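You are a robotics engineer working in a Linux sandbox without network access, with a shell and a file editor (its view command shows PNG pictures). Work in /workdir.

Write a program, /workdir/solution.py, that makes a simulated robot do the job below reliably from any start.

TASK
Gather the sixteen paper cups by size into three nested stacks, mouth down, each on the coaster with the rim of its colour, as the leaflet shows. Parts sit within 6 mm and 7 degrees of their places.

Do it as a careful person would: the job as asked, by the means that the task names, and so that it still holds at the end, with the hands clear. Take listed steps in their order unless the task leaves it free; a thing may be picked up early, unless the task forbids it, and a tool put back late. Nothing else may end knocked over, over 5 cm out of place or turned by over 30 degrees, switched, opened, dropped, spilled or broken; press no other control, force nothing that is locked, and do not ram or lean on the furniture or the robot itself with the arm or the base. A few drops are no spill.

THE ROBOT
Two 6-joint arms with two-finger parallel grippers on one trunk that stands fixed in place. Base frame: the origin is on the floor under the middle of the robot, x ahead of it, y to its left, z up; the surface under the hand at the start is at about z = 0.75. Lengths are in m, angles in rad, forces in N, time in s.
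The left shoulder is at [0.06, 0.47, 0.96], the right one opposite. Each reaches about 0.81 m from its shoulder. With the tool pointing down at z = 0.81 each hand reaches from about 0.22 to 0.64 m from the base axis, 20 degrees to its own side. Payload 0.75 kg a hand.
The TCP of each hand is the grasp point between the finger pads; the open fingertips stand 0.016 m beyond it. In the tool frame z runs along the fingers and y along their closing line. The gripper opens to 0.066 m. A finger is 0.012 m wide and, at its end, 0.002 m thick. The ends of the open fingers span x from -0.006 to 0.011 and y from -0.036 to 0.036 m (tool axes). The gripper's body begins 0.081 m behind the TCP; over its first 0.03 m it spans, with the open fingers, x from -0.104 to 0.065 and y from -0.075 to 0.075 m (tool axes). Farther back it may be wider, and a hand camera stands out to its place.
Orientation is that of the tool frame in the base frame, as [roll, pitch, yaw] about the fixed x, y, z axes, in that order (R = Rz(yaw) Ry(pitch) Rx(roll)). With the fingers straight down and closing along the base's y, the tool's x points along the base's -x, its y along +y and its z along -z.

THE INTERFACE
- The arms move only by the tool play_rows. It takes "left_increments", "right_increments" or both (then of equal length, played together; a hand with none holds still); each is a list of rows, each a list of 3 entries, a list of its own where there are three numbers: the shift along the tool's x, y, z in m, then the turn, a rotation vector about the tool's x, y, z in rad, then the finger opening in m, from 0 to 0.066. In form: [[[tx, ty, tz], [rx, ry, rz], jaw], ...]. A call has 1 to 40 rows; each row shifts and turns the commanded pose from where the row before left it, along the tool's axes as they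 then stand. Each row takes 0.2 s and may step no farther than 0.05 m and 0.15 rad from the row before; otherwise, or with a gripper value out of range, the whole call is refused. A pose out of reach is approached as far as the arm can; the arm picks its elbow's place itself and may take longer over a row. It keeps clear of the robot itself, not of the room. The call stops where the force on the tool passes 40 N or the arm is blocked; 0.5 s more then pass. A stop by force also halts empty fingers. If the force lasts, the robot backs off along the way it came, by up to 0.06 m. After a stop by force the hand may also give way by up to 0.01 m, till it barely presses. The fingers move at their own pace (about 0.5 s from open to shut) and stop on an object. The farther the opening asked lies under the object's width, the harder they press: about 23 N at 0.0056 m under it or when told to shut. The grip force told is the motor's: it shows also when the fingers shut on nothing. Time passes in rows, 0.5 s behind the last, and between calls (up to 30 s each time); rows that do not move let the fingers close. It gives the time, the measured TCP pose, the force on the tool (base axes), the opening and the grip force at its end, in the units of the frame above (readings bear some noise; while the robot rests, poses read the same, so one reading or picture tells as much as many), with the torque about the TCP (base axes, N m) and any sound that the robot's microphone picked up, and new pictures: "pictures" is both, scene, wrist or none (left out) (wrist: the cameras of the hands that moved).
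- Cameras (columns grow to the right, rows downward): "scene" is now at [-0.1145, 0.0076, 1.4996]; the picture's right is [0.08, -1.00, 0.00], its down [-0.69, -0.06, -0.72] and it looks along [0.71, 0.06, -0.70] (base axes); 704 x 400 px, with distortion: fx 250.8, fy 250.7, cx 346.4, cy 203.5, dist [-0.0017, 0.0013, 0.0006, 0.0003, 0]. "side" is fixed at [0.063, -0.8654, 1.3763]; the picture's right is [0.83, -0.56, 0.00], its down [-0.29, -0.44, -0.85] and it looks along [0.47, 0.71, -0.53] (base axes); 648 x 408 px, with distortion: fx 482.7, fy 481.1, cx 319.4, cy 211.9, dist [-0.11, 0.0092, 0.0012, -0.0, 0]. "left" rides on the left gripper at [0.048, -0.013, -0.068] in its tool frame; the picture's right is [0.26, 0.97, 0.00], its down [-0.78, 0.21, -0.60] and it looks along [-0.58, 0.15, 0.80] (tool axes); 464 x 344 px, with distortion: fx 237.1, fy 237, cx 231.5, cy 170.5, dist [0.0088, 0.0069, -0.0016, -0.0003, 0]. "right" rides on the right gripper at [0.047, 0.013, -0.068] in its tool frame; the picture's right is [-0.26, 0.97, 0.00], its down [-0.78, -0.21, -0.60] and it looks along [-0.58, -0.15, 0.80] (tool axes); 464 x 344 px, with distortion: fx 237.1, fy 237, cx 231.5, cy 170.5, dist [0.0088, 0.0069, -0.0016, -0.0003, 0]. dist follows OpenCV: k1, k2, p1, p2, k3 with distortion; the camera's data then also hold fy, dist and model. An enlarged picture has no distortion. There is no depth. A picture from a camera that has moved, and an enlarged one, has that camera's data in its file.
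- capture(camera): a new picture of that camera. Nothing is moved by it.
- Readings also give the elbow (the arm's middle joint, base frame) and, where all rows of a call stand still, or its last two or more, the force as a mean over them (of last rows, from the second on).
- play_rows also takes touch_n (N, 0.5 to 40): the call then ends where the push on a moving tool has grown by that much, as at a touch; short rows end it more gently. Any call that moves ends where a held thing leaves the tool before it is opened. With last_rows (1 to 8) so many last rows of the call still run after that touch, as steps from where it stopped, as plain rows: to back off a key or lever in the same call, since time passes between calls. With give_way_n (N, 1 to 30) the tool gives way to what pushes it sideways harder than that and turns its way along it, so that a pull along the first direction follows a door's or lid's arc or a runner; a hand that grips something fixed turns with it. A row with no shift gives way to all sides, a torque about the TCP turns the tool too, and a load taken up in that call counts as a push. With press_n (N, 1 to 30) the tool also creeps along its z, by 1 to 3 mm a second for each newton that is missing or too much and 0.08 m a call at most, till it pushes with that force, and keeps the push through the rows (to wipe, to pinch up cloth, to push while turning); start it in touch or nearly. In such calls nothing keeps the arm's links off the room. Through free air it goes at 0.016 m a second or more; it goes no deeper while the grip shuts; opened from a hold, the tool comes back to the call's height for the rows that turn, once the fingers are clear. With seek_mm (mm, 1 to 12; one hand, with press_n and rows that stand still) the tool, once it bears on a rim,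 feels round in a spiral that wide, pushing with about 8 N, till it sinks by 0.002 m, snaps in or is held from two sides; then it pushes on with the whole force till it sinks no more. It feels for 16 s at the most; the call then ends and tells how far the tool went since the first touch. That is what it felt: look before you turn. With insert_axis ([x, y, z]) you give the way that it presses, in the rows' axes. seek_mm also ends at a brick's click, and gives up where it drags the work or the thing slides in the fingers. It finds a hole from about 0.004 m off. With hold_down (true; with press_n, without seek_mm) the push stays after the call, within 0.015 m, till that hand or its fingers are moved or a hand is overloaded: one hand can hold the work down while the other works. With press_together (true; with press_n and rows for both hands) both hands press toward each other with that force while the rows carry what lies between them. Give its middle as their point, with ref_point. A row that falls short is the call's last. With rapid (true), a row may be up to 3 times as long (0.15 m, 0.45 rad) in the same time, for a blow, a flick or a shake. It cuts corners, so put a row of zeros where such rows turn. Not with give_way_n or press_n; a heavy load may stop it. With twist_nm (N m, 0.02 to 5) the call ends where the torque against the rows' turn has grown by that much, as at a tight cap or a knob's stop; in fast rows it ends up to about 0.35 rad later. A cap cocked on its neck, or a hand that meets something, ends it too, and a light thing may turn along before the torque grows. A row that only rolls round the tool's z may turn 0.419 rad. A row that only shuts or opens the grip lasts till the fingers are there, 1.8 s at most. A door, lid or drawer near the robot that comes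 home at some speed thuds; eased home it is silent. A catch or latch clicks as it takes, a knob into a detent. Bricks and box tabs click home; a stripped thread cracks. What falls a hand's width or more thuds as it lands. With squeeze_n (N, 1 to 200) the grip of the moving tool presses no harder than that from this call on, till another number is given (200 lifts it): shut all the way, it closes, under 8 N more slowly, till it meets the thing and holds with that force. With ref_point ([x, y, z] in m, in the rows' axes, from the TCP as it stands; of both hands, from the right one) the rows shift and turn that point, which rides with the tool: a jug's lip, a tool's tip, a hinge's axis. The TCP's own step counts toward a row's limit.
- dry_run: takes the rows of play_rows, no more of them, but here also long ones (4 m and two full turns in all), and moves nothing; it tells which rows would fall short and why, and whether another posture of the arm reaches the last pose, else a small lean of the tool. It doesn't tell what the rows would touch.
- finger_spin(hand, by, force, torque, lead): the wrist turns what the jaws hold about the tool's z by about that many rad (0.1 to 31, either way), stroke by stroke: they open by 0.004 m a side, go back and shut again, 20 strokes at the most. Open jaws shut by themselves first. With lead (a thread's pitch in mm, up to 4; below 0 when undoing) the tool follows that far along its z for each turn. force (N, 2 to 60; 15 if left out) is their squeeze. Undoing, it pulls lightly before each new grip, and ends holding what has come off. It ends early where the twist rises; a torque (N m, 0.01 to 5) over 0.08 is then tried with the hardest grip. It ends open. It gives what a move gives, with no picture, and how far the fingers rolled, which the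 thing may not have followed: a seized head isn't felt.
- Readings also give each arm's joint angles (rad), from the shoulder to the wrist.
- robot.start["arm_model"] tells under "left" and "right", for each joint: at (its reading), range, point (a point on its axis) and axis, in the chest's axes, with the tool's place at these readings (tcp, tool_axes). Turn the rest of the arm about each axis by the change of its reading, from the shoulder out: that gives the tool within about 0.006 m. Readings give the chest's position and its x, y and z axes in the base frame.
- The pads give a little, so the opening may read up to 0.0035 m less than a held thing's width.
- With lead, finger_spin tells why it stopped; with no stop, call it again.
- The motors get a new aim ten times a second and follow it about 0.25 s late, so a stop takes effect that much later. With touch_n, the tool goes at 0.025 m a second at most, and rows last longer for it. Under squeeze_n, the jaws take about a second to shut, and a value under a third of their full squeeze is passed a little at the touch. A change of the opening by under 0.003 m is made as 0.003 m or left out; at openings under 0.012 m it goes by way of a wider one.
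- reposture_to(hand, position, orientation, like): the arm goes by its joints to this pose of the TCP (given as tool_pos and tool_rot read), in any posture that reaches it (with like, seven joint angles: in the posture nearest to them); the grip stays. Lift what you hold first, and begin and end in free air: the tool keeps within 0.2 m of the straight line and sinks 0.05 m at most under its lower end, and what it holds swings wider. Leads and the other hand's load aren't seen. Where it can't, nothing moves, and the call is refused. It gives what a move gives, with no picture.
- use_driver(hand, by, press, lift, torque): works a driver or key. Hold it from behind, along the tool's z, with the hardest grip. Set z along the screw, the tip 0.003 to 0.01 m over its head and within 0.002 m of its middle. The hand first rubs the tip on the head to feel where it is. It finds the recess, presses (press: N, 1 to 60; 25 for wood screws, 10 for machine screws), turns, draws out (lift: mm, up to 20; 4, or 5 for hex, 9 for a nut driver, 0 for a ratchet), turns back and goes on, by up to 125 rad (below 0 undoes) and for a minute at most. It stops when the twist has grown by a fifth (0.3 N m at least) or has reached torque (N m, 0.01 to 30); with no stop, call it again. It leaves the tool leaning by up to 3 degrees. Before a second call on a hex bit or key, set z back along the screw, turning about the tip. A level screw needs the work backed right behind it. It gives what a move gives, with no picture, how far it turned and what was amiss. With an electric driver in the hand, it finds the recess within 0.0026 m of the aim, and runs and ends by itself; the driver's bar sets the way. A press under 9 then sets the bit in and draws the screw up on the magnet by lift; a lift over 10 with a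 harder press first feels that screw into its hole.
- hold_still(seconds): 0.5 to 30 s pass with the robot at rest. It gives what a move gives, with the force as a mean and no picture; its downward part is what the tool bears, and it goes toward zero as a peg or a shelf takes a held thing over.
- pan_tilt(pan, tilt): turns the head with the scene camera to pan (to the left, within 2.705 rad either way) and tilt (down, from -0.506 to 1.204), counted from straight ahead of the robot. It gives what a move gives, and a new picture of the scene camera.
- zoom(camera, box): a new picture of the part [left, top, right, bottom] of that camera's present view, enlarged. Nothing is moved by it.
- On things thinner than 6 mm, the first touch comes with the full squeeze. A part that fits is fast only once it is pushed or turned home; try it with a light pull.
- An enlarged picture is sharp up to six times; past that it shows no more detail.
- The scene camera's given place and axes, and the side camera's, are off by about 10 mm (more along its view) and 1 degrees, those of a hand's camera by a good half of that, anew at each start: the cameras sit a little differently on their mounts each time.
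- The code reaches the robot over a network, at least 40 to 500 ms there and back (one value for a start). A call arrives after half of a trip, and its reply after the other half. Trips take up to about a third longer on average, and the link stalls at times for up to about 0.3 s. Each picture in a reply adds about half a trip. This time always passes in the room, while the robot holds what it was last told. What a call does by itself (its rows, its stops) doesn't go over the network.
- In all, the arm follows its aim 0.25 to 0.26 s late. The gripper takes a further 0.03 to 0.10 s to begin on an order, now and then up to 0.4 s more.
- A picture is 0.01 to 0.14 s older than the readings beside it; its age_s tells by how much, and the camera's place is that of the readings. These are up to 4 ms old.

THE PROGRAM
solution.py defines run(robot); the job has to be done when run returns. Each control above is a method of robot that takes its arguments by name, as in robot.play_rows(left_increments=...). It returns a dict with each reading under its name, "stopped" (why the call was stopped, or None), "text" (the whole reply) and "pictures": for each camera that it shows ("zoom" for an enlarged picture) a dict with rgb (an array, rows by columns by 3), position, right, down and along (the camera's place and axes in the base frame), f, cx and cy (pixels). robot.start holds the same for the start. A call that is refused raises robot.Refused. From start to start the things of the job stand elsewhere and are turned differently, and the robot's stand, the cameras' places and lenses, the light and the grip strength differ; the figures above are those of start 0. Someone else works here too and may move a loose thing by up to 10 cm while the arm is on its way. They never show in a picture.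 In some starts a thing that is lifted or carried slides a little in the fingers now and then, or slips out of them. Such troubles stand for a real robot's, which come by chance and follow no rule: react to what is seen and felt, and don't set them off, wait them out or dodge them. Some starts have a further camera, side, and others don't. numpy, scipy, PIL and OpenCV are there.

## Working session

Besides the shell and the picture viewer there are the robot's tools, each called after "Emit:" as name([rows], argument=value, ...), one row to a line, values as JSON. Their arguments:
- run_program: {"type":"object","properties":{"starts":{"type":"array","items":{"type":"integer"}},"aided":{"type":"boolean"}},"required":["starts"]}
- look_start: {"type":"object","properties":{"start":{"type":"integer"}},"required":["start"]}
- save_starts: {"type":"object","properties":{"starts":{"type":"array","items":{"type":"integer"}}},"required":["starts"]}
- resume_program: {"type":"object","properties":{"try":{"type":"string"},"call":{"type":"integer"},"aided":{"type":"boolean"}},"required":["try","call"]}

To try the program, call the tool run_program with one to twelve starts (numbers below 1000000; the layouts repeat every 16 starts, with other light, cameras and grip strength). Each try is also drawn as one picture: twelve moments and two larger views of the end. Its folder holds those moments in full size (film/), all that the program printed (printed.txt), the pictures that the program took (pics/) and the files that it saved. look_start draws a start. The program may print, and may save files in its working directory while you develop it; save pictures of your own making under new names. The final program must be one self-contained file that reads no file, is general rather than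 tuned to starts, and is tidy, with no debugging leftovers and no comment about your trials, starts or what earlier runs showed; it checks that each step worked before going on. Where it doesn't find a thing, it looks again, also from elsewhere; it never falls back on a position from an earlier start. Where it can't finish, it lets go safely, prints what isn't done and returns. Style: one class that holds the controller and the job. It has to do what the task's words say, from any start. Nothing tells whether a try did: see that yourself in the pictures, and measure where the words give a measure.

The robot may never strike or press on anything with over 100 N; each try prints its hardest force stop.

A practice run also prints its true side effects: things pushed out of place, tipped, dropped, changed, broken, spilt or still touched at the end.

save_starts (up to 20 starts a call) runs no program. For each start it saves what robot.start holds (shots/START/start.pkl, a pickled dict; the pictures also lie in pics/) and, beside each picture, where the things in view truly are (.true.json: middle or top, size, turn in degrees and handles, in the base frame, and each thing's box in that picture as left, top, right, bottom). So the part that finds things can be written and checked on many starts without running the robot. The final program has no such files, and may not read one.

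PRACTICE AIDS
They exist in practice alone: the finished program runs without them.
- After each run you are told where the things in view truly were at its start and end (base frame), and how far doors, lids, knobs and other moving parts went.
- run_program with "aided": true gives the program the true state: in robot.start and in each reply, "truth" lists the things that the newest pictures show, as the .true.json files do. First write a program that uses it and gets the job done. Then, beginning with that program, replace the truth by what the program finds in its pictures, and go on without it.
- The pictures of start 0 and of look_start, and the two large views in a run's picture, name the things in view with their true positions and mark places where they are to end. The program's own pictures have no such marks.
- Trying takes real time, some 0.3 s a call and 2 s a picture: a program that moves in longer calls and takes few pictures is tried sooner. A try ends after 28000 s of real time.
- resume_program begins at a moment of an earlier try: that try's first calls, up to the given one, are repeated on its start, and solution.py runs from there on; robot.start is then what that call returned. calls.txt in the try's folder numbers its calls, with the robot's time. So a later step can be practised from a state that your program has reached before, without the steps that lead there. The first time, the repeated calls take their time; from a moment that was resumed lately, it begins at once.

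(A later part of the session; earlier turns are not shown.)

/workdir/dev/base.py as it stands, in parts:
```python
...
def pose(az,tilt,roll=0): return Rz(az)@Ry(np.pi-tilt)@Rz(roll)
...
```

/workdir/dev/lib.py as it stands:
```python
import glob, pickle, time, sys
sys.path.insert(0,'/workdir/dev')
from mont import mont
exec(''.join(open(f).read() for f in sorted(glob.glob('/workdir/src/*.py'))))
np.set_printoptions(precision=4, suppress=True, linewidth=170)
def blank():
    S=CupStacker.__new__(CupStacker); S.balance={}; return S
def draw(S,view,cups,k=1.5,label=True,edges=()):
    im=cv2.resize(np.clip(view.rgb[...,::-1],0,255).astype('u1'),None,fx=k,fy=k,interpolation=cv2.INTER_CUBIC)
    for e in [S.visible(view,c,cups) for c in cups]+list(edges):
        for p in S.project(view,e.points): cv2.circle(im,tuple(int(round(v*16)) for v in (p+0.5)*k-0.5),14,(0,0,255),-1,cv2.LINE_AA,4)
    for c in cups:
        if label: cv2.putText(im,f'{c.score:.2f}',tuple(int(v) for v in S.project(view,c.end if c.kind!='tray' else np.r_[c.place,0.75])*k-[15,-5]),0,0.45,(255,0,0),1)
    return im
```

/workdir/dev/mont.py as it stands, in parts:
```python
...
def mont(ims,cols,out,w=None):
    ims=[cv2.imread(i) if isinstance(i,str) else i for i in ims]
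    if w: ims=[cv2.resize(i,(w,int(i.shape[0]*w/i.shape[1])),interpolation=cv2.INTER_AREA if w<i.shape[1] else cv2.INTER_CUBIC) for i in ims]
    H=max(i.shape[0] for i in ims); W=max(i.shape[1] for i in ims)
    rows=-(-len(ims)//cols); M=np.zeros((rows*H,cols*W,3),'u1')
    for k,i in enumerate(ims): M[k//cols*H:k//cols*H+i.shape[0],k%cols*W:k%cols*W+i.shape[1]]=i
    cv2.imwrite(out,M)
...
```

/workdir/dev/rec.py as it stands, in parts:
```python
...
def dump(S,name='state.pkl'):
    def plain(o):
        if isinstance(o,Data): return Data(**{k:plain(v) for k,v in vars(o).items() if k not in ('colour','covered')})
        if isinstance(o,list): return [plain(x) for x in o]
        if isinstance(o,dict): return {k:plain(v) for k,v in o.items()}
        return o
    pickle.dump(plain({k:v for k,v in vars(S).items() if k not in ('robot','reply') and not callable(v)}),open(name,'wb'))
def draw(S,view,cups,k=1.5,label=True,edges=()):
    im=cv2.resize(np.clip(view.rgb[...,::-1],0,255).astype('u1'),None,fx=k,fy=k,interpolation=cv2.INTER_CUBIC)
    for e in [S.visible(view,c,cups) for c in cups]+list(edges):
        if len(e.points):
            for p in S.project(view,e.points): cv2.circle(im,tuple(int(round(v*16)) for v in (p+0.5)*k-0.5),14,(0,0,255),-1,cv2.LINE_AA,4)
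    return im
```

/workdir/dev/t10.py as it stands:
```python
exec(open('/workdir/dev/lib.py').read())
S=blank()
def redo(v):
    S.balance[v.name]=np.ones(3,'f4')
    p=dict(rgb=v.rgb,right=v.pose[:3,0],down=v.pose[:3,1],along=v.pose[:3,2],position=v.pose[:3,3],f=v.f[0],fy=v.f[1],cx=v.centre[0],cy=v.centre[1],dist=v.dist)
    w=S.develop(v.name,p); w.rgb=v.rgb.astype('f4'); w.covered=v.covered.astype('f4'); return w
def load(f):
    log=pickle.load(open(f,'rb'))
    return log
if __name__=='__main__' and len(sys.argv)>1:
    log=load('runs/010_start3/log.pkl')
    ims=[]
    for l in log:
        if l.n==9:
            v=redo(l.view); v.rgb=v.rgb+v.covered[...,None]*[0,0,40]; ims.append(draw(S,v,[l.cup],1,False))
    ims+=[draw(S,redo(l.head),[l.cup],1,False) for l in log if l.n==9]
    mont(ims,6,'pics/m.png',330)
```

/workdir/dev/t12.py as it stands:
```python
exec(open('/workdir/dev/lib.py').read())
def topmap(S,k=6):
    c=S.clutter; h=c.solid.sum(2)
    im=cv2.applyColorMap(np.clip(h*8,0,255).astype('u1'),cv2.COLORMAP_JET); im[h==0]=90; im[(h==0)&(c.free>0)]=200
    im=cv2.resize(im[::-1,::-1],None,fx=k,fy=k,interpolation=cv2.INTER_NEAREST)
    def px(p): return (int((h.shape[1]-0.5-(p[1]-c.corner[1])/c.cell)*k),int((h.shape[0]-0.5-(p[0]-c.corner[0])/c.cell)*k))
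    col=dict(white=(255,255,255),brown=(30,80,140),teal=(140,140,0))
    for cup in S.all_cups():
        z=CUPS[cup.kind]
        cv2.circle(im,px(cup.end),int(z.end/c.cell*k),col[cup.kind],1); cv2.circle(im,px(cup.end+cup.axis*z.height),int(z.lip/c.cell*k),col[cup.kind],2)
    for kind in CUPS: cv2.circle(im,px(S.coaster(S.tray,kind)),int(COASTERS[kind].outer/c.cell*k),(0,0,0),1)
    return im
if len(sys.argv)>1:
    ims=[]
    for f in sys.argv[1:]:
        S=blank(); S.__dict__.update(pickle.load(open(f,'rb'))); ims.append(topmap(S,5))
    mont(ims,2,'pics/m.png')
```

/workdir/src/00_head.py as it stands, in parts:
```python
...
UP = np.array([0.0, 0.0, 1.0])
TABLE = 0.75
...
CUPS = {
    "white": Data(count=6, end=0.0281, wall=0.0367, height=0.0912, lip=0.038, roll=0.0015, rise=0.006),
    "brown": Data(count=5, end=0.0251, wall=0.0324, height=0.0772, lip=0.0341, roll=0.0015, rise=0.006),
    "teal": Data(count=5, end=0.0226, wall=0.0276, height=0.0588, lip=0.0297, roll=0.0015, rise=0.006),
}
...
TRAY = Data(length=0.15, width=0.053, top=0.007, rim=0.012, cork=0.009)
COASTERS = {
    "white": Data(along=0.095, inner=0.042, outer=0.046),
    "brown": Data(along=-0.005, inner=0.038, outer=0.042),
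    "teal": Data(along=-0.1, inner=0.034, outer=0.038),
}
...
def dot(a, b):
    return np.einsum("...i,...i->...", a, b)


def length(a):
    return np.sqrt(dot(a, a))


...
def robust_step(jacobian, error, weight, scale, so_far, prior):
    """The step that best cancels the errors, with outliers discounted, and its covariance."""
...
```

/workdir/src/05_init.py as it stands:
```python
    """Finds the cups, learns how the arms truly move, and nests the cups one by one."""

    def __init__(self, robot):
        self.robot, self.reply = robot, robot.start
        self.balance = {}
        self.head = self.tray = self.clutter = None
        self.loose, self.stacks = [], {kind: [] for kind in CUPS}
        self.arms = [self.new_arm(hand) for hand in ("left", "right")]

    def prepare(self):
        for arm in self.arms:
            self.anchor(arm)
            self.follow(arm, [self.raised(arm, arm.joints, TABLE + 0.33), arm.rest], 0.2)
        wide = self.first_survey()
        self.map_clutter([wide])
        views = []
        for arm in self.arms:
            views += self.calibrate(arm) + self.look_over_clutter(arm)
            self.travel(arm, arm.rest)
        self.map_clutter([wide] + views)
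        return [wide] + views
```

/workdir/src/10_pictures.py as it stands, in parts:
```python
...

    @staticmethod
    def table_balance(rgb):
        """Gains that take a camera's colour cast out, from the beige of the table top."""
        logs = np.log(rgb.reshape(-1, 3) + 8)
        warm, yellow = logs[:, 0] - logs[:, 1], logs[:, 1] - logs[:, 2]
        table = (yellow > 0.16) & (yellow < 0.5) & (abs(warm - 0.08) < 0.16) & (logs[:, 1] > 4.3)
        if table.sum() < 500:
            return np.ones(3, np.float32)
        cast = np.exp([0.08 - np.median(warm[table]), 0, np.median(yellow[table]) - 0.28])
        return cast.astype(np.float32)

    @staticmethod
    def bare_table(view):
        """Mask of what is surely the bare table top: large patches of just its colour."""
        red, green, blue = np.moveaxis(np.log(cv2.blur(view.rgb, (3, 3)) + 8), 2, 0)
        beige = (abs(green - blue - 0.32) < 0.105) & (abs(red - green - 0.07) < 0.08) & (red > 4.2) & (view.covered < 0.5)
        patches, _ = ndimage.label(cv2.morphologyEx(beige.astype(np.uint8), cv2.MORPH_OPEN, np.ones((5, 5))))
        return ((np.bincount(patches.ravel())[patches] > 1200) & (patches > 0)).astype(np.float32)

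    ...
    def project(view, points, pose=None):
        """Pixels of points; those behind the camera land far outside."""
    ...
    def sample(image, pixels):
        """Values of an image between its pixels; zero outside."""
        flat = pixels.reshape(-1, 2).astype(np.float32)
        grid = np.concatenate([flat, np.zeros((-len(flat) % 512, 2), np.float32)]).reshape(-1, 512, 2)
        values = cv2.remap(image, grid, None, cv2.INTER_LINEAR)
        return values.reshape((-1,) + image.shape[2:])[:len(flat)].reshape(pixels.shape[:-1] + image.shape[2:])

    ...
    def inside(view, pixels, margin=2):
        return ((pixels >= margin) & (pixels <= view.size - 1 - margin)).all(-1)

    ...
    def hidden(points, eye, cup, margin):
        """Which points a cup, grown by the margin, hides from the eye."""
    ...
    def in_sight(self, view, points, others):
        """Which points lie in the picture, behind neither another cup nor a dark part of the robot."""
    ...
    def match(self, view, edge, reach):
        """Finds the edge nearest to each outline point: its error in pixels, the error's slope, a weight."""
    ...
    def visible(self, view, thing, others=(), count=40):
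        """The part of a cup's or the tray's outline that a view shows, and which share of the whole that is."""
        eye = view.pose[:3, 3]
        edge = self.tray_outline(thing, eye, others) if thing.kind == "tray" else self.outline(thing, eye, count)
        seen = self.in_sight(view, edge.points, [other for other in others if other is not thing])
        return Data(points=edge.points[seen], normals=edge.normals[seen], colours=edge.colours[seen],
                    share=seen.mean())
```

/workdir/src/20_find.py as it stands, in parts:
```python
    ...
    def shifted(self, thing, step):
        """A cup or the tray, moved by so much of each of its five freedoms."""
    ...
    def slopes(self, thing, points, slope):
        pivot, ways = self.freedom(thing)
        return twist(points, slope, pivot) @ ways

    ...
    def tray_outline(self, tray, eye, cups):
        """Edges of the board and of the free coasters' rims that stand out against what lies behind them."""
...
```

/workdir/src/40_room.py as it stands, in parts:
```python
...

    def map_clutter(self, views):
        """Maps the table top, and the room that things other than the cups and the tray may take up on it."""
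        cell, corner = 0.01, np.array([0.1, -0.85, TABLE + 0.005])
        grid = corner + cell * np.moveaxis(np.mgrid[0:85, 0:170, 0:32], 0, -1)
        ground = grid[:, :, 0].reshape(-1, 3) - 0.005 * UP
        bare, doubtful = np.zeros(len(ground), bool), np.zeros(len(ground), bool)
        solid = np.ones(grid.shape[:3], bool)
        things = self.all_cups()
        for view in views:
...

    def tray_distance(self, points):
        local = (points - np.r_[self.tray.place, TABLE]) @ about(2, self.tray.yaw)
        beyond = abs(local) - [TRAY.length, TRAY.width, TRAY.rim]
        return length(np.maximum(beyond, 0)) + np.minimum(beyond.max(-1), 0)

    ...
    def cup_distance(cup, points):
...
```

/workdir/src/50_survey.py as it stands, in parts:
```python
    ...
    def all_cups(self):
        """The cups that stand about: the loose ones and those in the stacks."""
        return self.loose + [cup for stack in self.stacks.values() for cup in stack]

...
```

Emit:
run_program(starts=[0,1,4,5,6,11])

```text
start 0: the program ran to its end; ended at 127 s after 83 calls; force stops 0; side effects: none; picture: runs/011_start0/film.png
truly, at the start (base frame, m): 
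truly, at the end (base frame, m): 
16 td0.81 bd0.93 bd0.93 wd0.89 wd0.83 td0.78 bd0.94 td0.88 td0.87 wd0.78 wd0.72 wd0.68 bu0.92 ts0.88 bs0.77 ws0.74 66
10 [  2.  -0.  -5.   4.  -4.   2.   1.  -1.  -7.   1. -34.  37.] [0.3 0.3 1. ]
9 [  7.  -9. -10.   3.  -8.  -0.   0.   3.  -4.   5.  11.  -1.] [0.3 0.3 1. ]

start 1: the program ran to its end; ended at 139 s after 83 calls; force stops 0; side effects: none; picture: runs/011_start1/film.png
truly, at the start (base frame, m): 
truly, at the end (base frame, m): 
16 wd0.84 bd0.94 wd0.90 bd0.94 wd0.86 bd0.93 td0.95 td0.91 td0.90 td0.91 wd0.70 wd0.74 bu0.91 bs0.85 ts0.83 ws0.79 62
10 [ 0.  2.  5. -4. -7.  3.  0.  2. -2. 16. 38. 53.] [0.3 0.3 1.1]
9 [ 2. -0. -8.  3. -6.  1. -5.  1. -3. 65. 16. 20.] [0.3 0.3 1. ]

start 4: the program ran to its end; ended at 127 s after 81 calls; force stops 0; side effects: none; picture: runs/011_start4/film.png
truly, at the start (base frame, m): 
truly, at the end (base frame, m): 
16 wd0.89 bd0.94 wd0.89 wd0.84 bd0.94 bd0.93 wd0.81 td0.91 td0.90 td0.90 wd0.77 td0.80 ts0.91 bu0.88 bs0.83 ws0.81 66
10 [-10.   0.   4.   5.  -0.   2.   2.   8.  -4.  -5.  -2.  35.] [0.4 0.3 1.1]
8 [ -1.  -2.  -8.  -0.   3.  -2.   0.  15.  -4.  12.  11. -40.] [0.3 0.3 1.1]

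start 5: the program ran to its end; ended at 127 s after 84 calls; force stops 0; side effects: none; picture: runs/011_start5/film.png
truly, at the start (base frame, m): 
truly, at the end (base frame, m): 
16 wd0.92 bd0.94 bd0.93 bd0.93 wd0.81 td0.92 wd0.73 wd0.74 td0.84 td0.94 td0.90 wd0.66 bu0.90 ts0.86 bs0.83 ws0.80 62
10 [-7.  5.  5. -0.  3.  0. -2. -3. -1. -6. -0.  9.] [0.3 0.3 1. ]
9 [ -1.  -1.   1.  -2.  -0.   1.   1.   2.   3. -42. -13.  25.] [0.3 0.3 1. ]

start 6: the program ran to its end; ended at 137 s after 82 calls; force stops 0; side effects: none; picture: runs/011_start6/film.png
truly, at the start (base frame, m): 
truly, at the end (base frame, m): 
16 wd0.86 bd0.95 bd0.95 bd0.92 td0.93 td0.87 td0.89 wd0.72 wd0.74 wd0.77 wd0.68 td0.70 ts0.91 bu0.90 bs0.87 ws0.87 68
10 [  1.   6.   4.  -1. -12.  -1.  13.   4. -10. -29.  14. -10.] [0.3 0.3 1.1]
8 [ -3.  -6.   1.   0.  -5.  -4.   7.  13.  -1.  29.  -0. -74.] [0.3 0.3 1.1]

start 11: the program ran to its end; ended at 154 s after 80 calls; force stops 0; side effects: none; picture: runs/011_start11/film.png
truly, at the start (base frame, m): 
truly, at the end (base frame, m): 
16 bd0.94 bd0.94 bd0.95 wd0.81 wd0.79 td0.92 td0.94 wd0.80 wd0.80 td0.90 td0.88 wd0.69 bu0.90 bs0.87 ws0.86 ts0.85 71
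10 [ -5.   6.   7. -10.   9.   1.  -2.   6.  -8.  35.  15.  19.] [0.3 0.3 1. ]
8 [-10.  -4.   5.  -8.   2.  -1.   1.   7.   1.   9. -17. -11.] [0.3 0.3 1.1]
```

```bash
cd /workdir && python3 dev/t12.py runs/011_start{0,1,4,5,6,11}/state.pkl
```

```text
(no output)
```

View /workdir/pics/m.png

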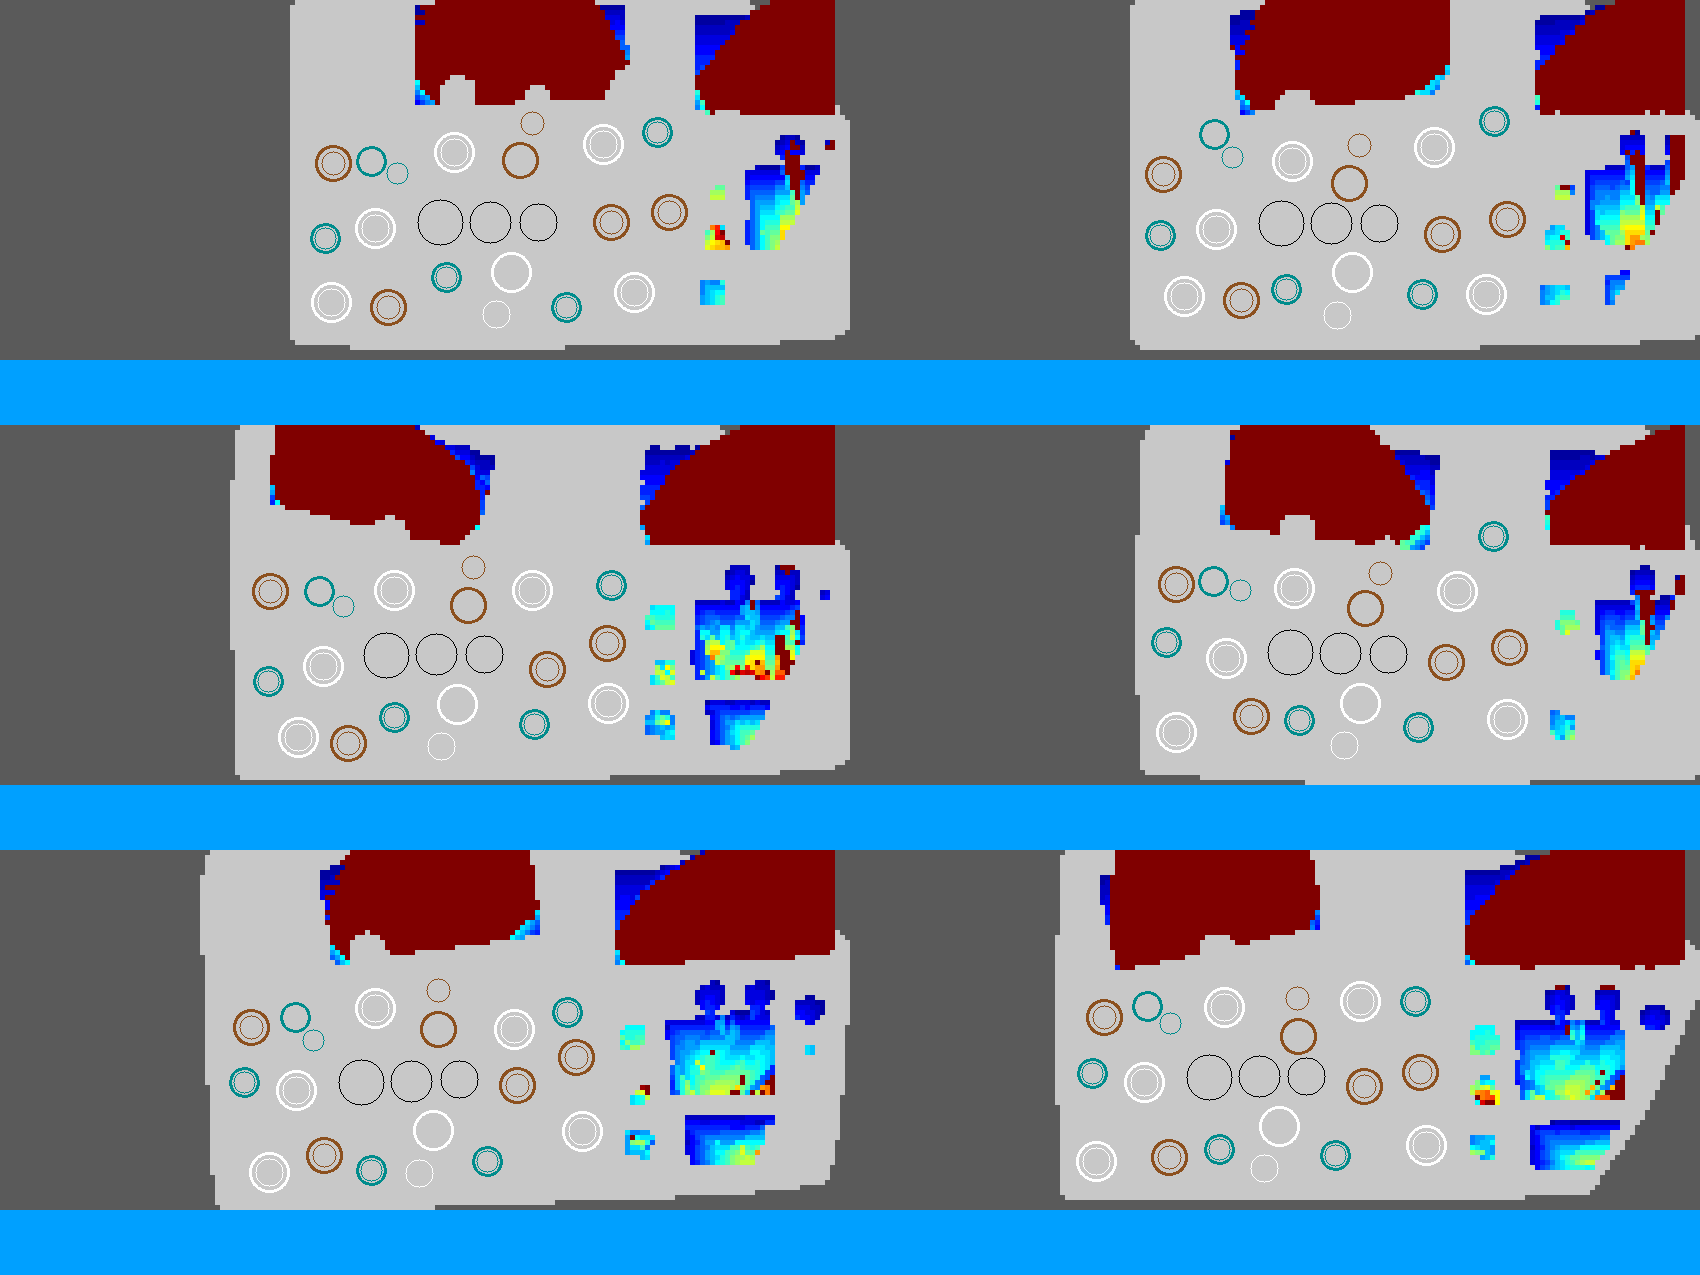

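```bash
cd /workdir && cat > dev/t14.py <<'EOF'
exec(open('/workdir/dev/t10.py').read().split("if __name__")[0])
n=sys.argv[1]
S.__dict__.update(pickle.load(open(f'runs/011_start{n}/state.pkl','rb')))
views=[redo(v) for v in pickle.load(open(f'runs/011_start{n}/views.pkl','rb'))]
ims=[]
for v in views:
    if S.inside(v,S.project(v,np.array([0.47,-0.58,0.77]))):
        im=np.clip(v.rgb[...,::-1],0,255).astype('u1').copy(); b=S.bare_table(v)
        cs,_=cv2.findContours(b.astype('u1'),cv2.RETR_LIST,cv2.CHAIN_APPROX_NONE); cv2.drawContours(im,cs,-1,(0,0,255),1)
        ims.append(im)
mont(ims,3,'pics/m.png',600)
EOF
python3 dev/t14.py 5
```

```text
(no output)
```

View /workdir/pics/m.png

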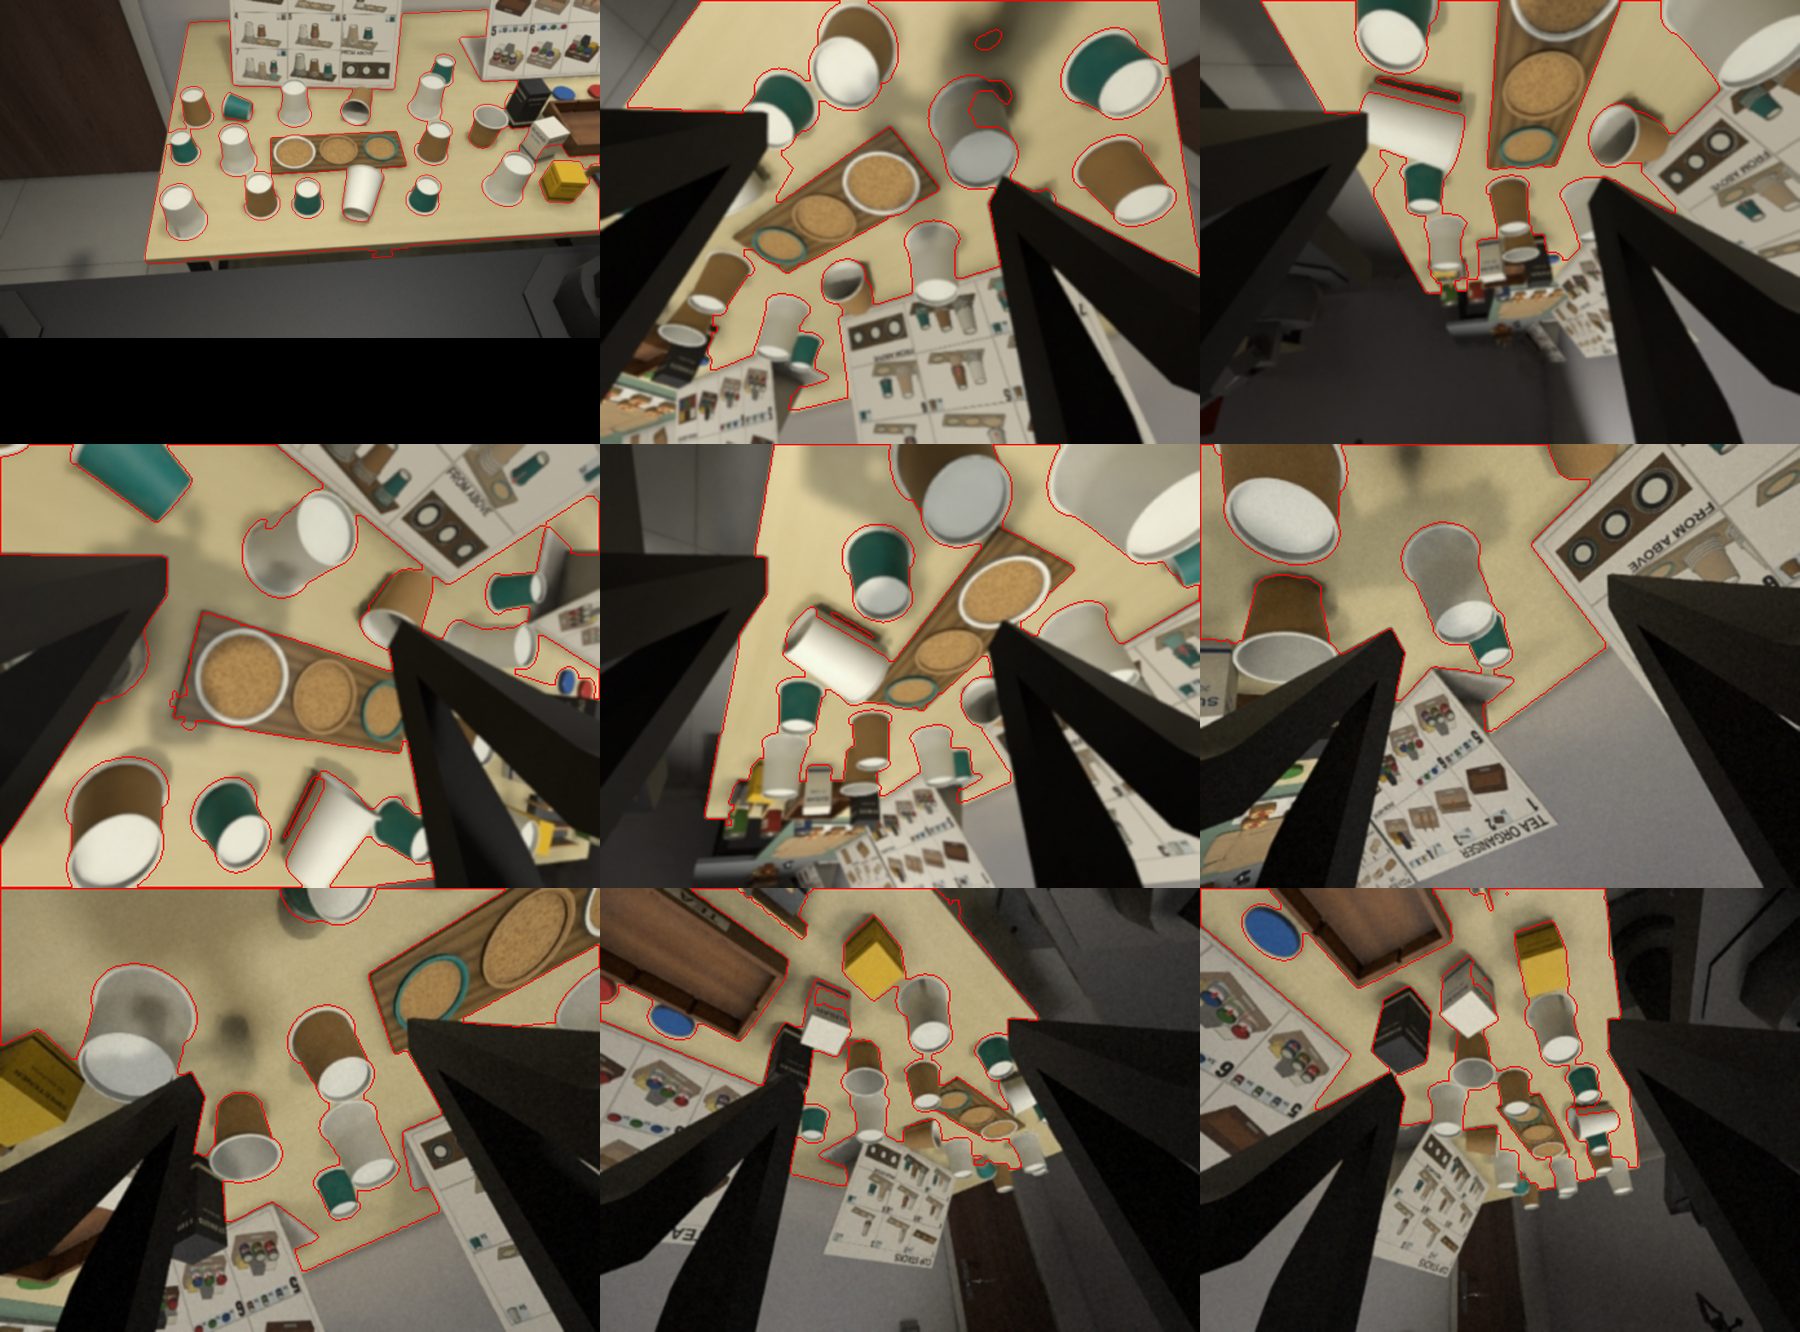

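```bash
cd /workdir && python3 - <<'EOF'
p='src/10_pictures.py'; s=open(p).read()
a=s.index('    @staticmethod\n    def bare_table'); b=s.index('    @staticmethod\n    def project(')
s=s[:a]+'''    @staticmethod
    def lit_table(view):
        """Mask of what is surely the bare table top: large, bright patches of just its colour."""
        red, green, blue = np.moveaxis(np.log(cv2.blur(view.rgb, (3, 3)) + 8), 2, 0)
        beige = (abs(green - blue - 0.32) < 0.11) & (abs(red - green - 0.07) < 0.08) & (red > 4.2) & (view.covered < 0.5)
        if beige.any():
            beige &= green > np.percentile(green[beige], 70) - 0.2
        patches, _ = ndimage.label(cv2.morphologyEx(beige.astype(np.uint8), cv2.MORPH_OPEN, np.ones((5, 5))))
        return ((np.bincount(patches.ravel())[patches] > 500) & (patches > 0)).astype(np.float32)

'''+s[b:]
open(p,'w').write(s)
p='src/40_room.py'; s=open(p).read()
a=s.index('    def map_clutter'); b=s.index('    def tray_distance')
s=s[:a]+'''    def unexplained(self, view, ground):
        """Which places on the table show in a view as neither the table, the tray nor a known cup."""
        pixels = self.project(view, ground)
        odd = self.inside(view, pixels) & (self.sample(cv2.medianBlur(view.colour["table"], 5), pixels) < 0.5)
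        odd &= self.tray_distance(ground) > 0.015
        for cup in self.all_cups():
            odd &= ~self.hidden(ground, view.pose[:3, 3], cup, 0.007)
        return ndimage.binary_opening(odd, np.ones((2, 2)))

    def map_clutter(self, wide, views):
        """Maps the table top, and the room that things other than the cups and the tray may take up on it."""
        cell, corner = 0.01, np.array([0.1, -0.85, TABLE + 0.005])
        grid = corner + cell * np.moveaxis(np.mgrid[0:85, 0:170, 0:32], 0, -1)
        ground, solid = grid[:, :, 0] - 0.005 * UP, np.ones(grid.shape[:3], bool)
        bare = np.zeros(ground.shape[:2], bool)
        for view in [wide] + views:
            table = self.lit_table(view)
            bare |= self.sample(table, self.project(view, ground)) > 0.5
            solid[solid] = self.sample(cv2.erode(table, np.ones((3, 3))), self.project(view, grid[solid])) < 0.5
        patches, _ = ndimage.label(ndimage.binary_opening(bare))
        large = np.argwhere((patches > 0) & (np.bincount(patches.ravel())[patches] > 100))
        top = cv2.fillConvexPoly(np.zeros(bare.shape, np.uint8), cv2.convexHull(large[:, ::-1].astype(np.int32)), 1) > 0
        behind = np.maximum.accumulate(ndimage.binary_erosion(top, iterations=3), 0)
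        taken = ndimage.binary_dilation(self.unexplained(wide, ground) & behind & ~bare, iterations=5, mask=~bare)
        for cup in self.all_cups():
            taken &= self.cup_distance(cup, ground + (cup.end[2] + cup.axis[2] * CUPS[cup.kind].height / 2 - TABLE) * UP) > 0.02
        solid = np.logical_and.accumulate(solid, 2) & (taken & behind)[..., None]
        solid[:13, :, :9] = True
        self.clutter = Data(cell=cell, corner=corner, solid=solid,
                            distance=cell * (ndimage.distance_transform_edt(~solid) - 0.5),
                            free=cell * ndimage.distance_transform_edt(top & ~taken))

'''+s[b:]
open(p,'w').write(s)
p='src/05_init.py'; s=open(p).read()
s=s.replace("self.map_clutter([wide])","self.map_clutter(wide, [])").replace("self.map_clutter([wide] + views)","self.map_clutter(wide, views)")
open(p,'w').write(s)
EOF
cat > dev/t15.py <<'EOF'
import sys; sys.argv=sys.argv[:1]
exec(open('/workdir/dev/t10.py').read().split("if __name__")[0])
exec(open('/workdir/dev/t12.py').read().split('\n',1)[1])
ims=[]
for n in (0,1,4,5,6,11):
    S.__dict__.update(pickle.load(open(f'runs/011_start{n}/state.pkl','rb')))
    views=[redo(v) for v in pickle.load(open(f'runs/011_start{n}/views.pkl','rb'))][:-1]
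    if n in (0,6): S.map_clutter(views[0],[]); ims.append(topmap(S,5)[:370,150:])
    t=time.time(); S.map_clutter(views[0],views[1:]); print(time.time()-t); ims.append(topmap(S,5)[:370,150:])
    pickle.dump(S.clutter,open(f'dev/clutter{n}.pkl','wb'))
mont(ims,2,'pics/m.png')
EOF
python3 dev/t15.py
```

```text
0.8903782367706299
0.8736135959625244
0.9100980758666992
0.8353595733642578
0.761512279510498
0.7929091453552246
```

View /workdir/pics/m.png

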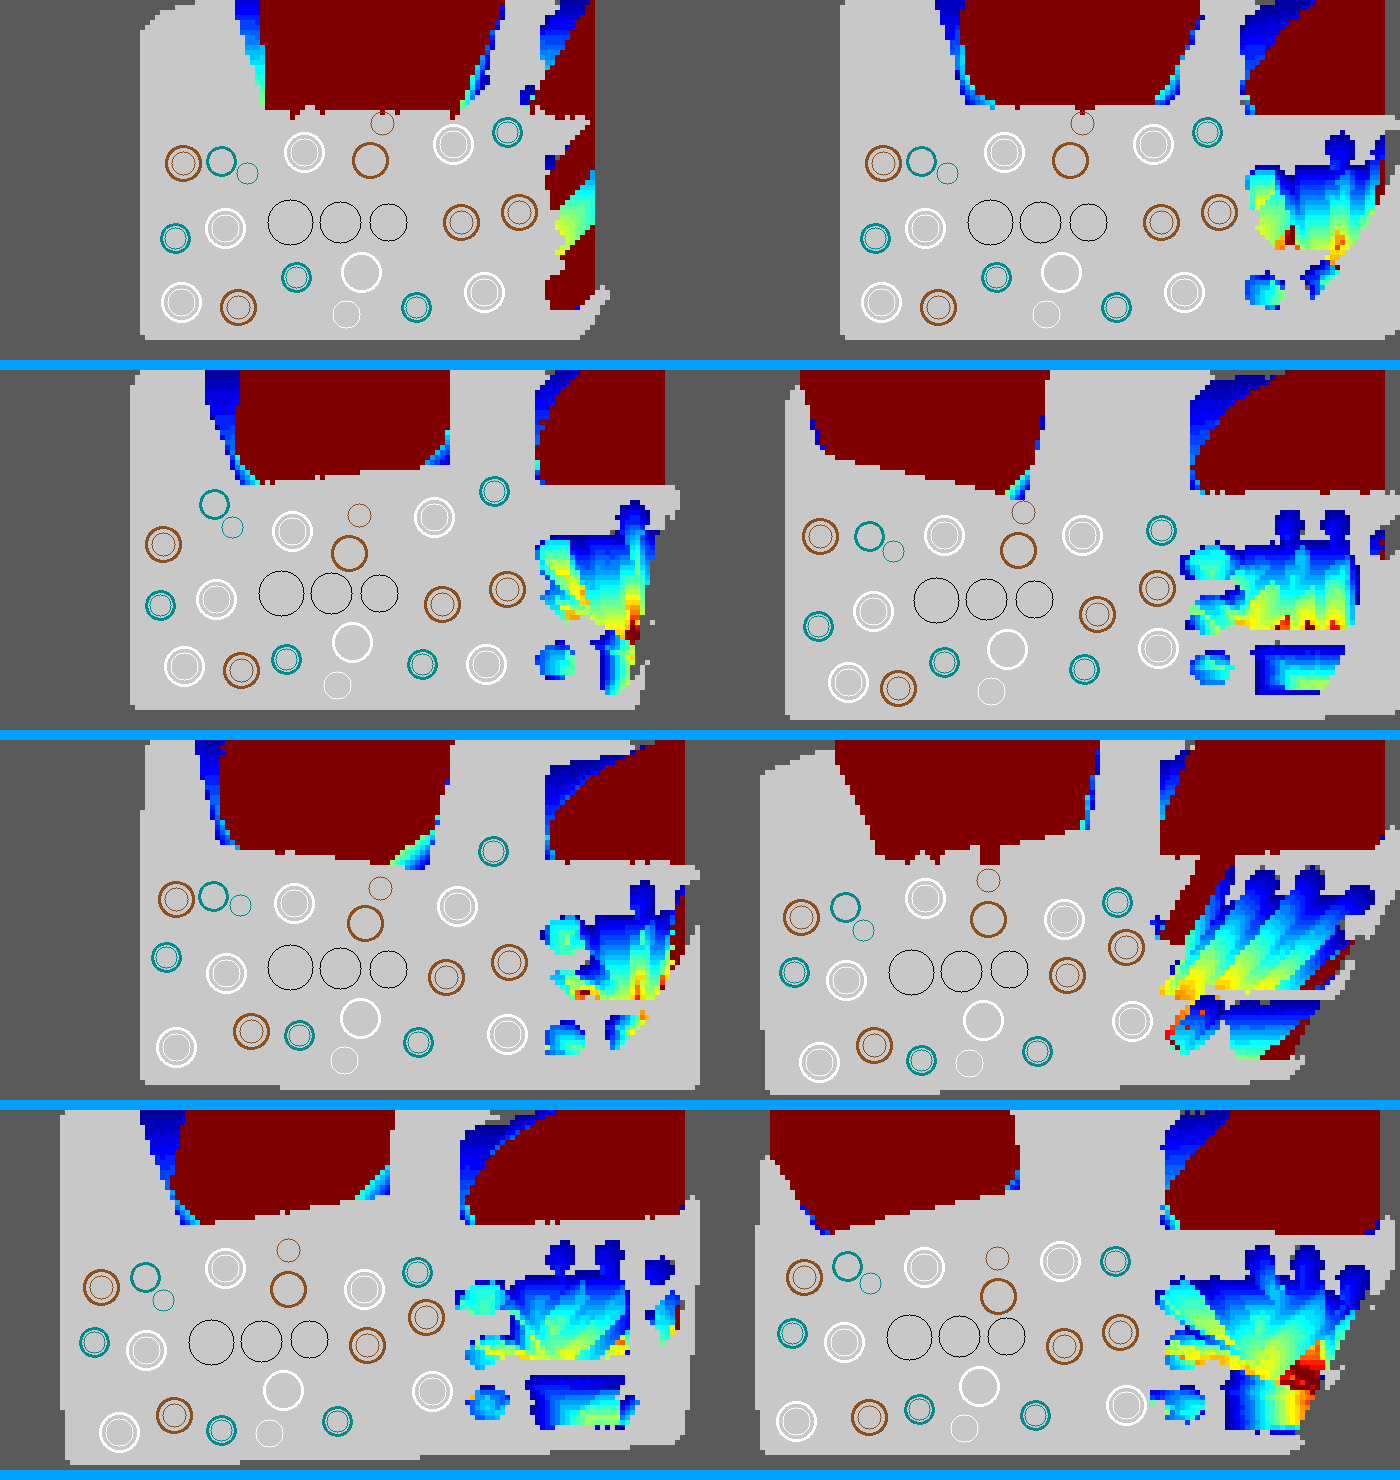

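```bash
cd /workdir && sed -i 's/solid = np.logical_and.accumulate(solid, 2) \& (taken \& behind)\[..., None\]/taken = ndimage.binary_opening(taken \& behind, np.ones((3, 3)))\n        solid = np.logical_and.accumulate(solid, 2) \& taken[..., None]/' src/40_room.py && cat > dev/t16.py <<'EOF'
exec(open('/workdir/dev/t10.py').read().split("if __name__")[0])
names=[(TRAY,k) for k in ('length','width','top','rim')]+[(COASTERS[c],k) for k in ('along','inner','outer') for c in CUPS]
def get(): return np.array([getattr(o,k) for o,k in names])
def put(p):
    for (o,k),x in zip(names,p): setattr(o,k,x)
p0=get()
for n in (0,1,4,5,6,11):
    S.__dict__.update(pickle.load(open(f'runs/011_start{n}/state.pkl','rb')))
    views=[redo(v) for v in pickle.load(open(f'runs/011_start{n}/views.pkl','rb'))][1:]
    put(p0+1e-5); tray=S.tray; tot=np.zeros(len(p0)+3)
    for reach in (4,3,2,2,1.5,1.5):
        J,E,W=[],[],[]; p=get()
        for v in views:
            eye=v.pose[:3,3]
            if length(eye[:2]-tray.place)>0.35 and v.name!='scene': continue
            e=S.tray_outline(tray,eye,S.loose); seen=S.in_sight(v,e.points,S.loose)
            if seen.sum()<20: continue
            m=S.match(v,e,reach); cols=[]
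            try:
                for d in np.eye(len(p))*1e-7:
                    put(p+d); cols.append(dot(S.tray_outline(tray,eye,S.loose).points-e.points,m.slope)/1e-7)
            except ValueError: put(p); continue
            put(p)
            J.append(np.c_[np.stack(cols,1),S.slopes(tray,m.points,m.slope)[:,[0,1,3]]][seen]); E.append(m.error[seen]); W.append(m.weight[seen])
        step,sp=robust_step(np.vstack(J),np.concatenate(E),np.concatenate(W),0.3*reach,tot,[0.005]*len(tot)); tot+=step
        put(p+step[:-3]); tray=S.shifted(tray,np.array([step[-3],step[-2],0,step[-1],0]))
    print(n,(get()*1000).round(1),np.sqrt(np.mean(np.concatenate(E)**2)).round(2))
ims=[draw(S,v,[tray]+S.loose,1.5,False) for v in views if S.visible(v,tray,S.loose).share>0.6]
mont(ims[:5]+ims[-1:],3,'pics/m.png',660)
EOF
python3 dev/t16.py
```

```text
0 [ 149.8   51.7    6.2   12.1   95.9   -4.  -100.    42.1   38.    34.2   47.1   43.1   38.8] 0.47
1 [149.7  51.5   6.1  12.1  95.8  -4.  -99.9  41.9  38.   34.1  47.3  43.2  38.7] 0.54
4 [ 150.    51.9    5.9   12.1   95.8   -4.1 -100.    42.1   38.    34.2   47.1   43.2   38.7] 0.48
5 [ 150.1   51.8    5.9   11.9   96.    -3.9 -100.1   42.2   38.    34.2   47.2   43.2   38.8] 0.48
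6 [ 150.1   51.8    6.    12.    95.9   -4.2 -100.    42.3   38.    34.    47.3   43.3   38.7] 0.48
11 [150.   51.8   6.1  12.1  96.   -4.  -99.9  42.3  38.   34.   47.   43.1  38.7] 0.39
```

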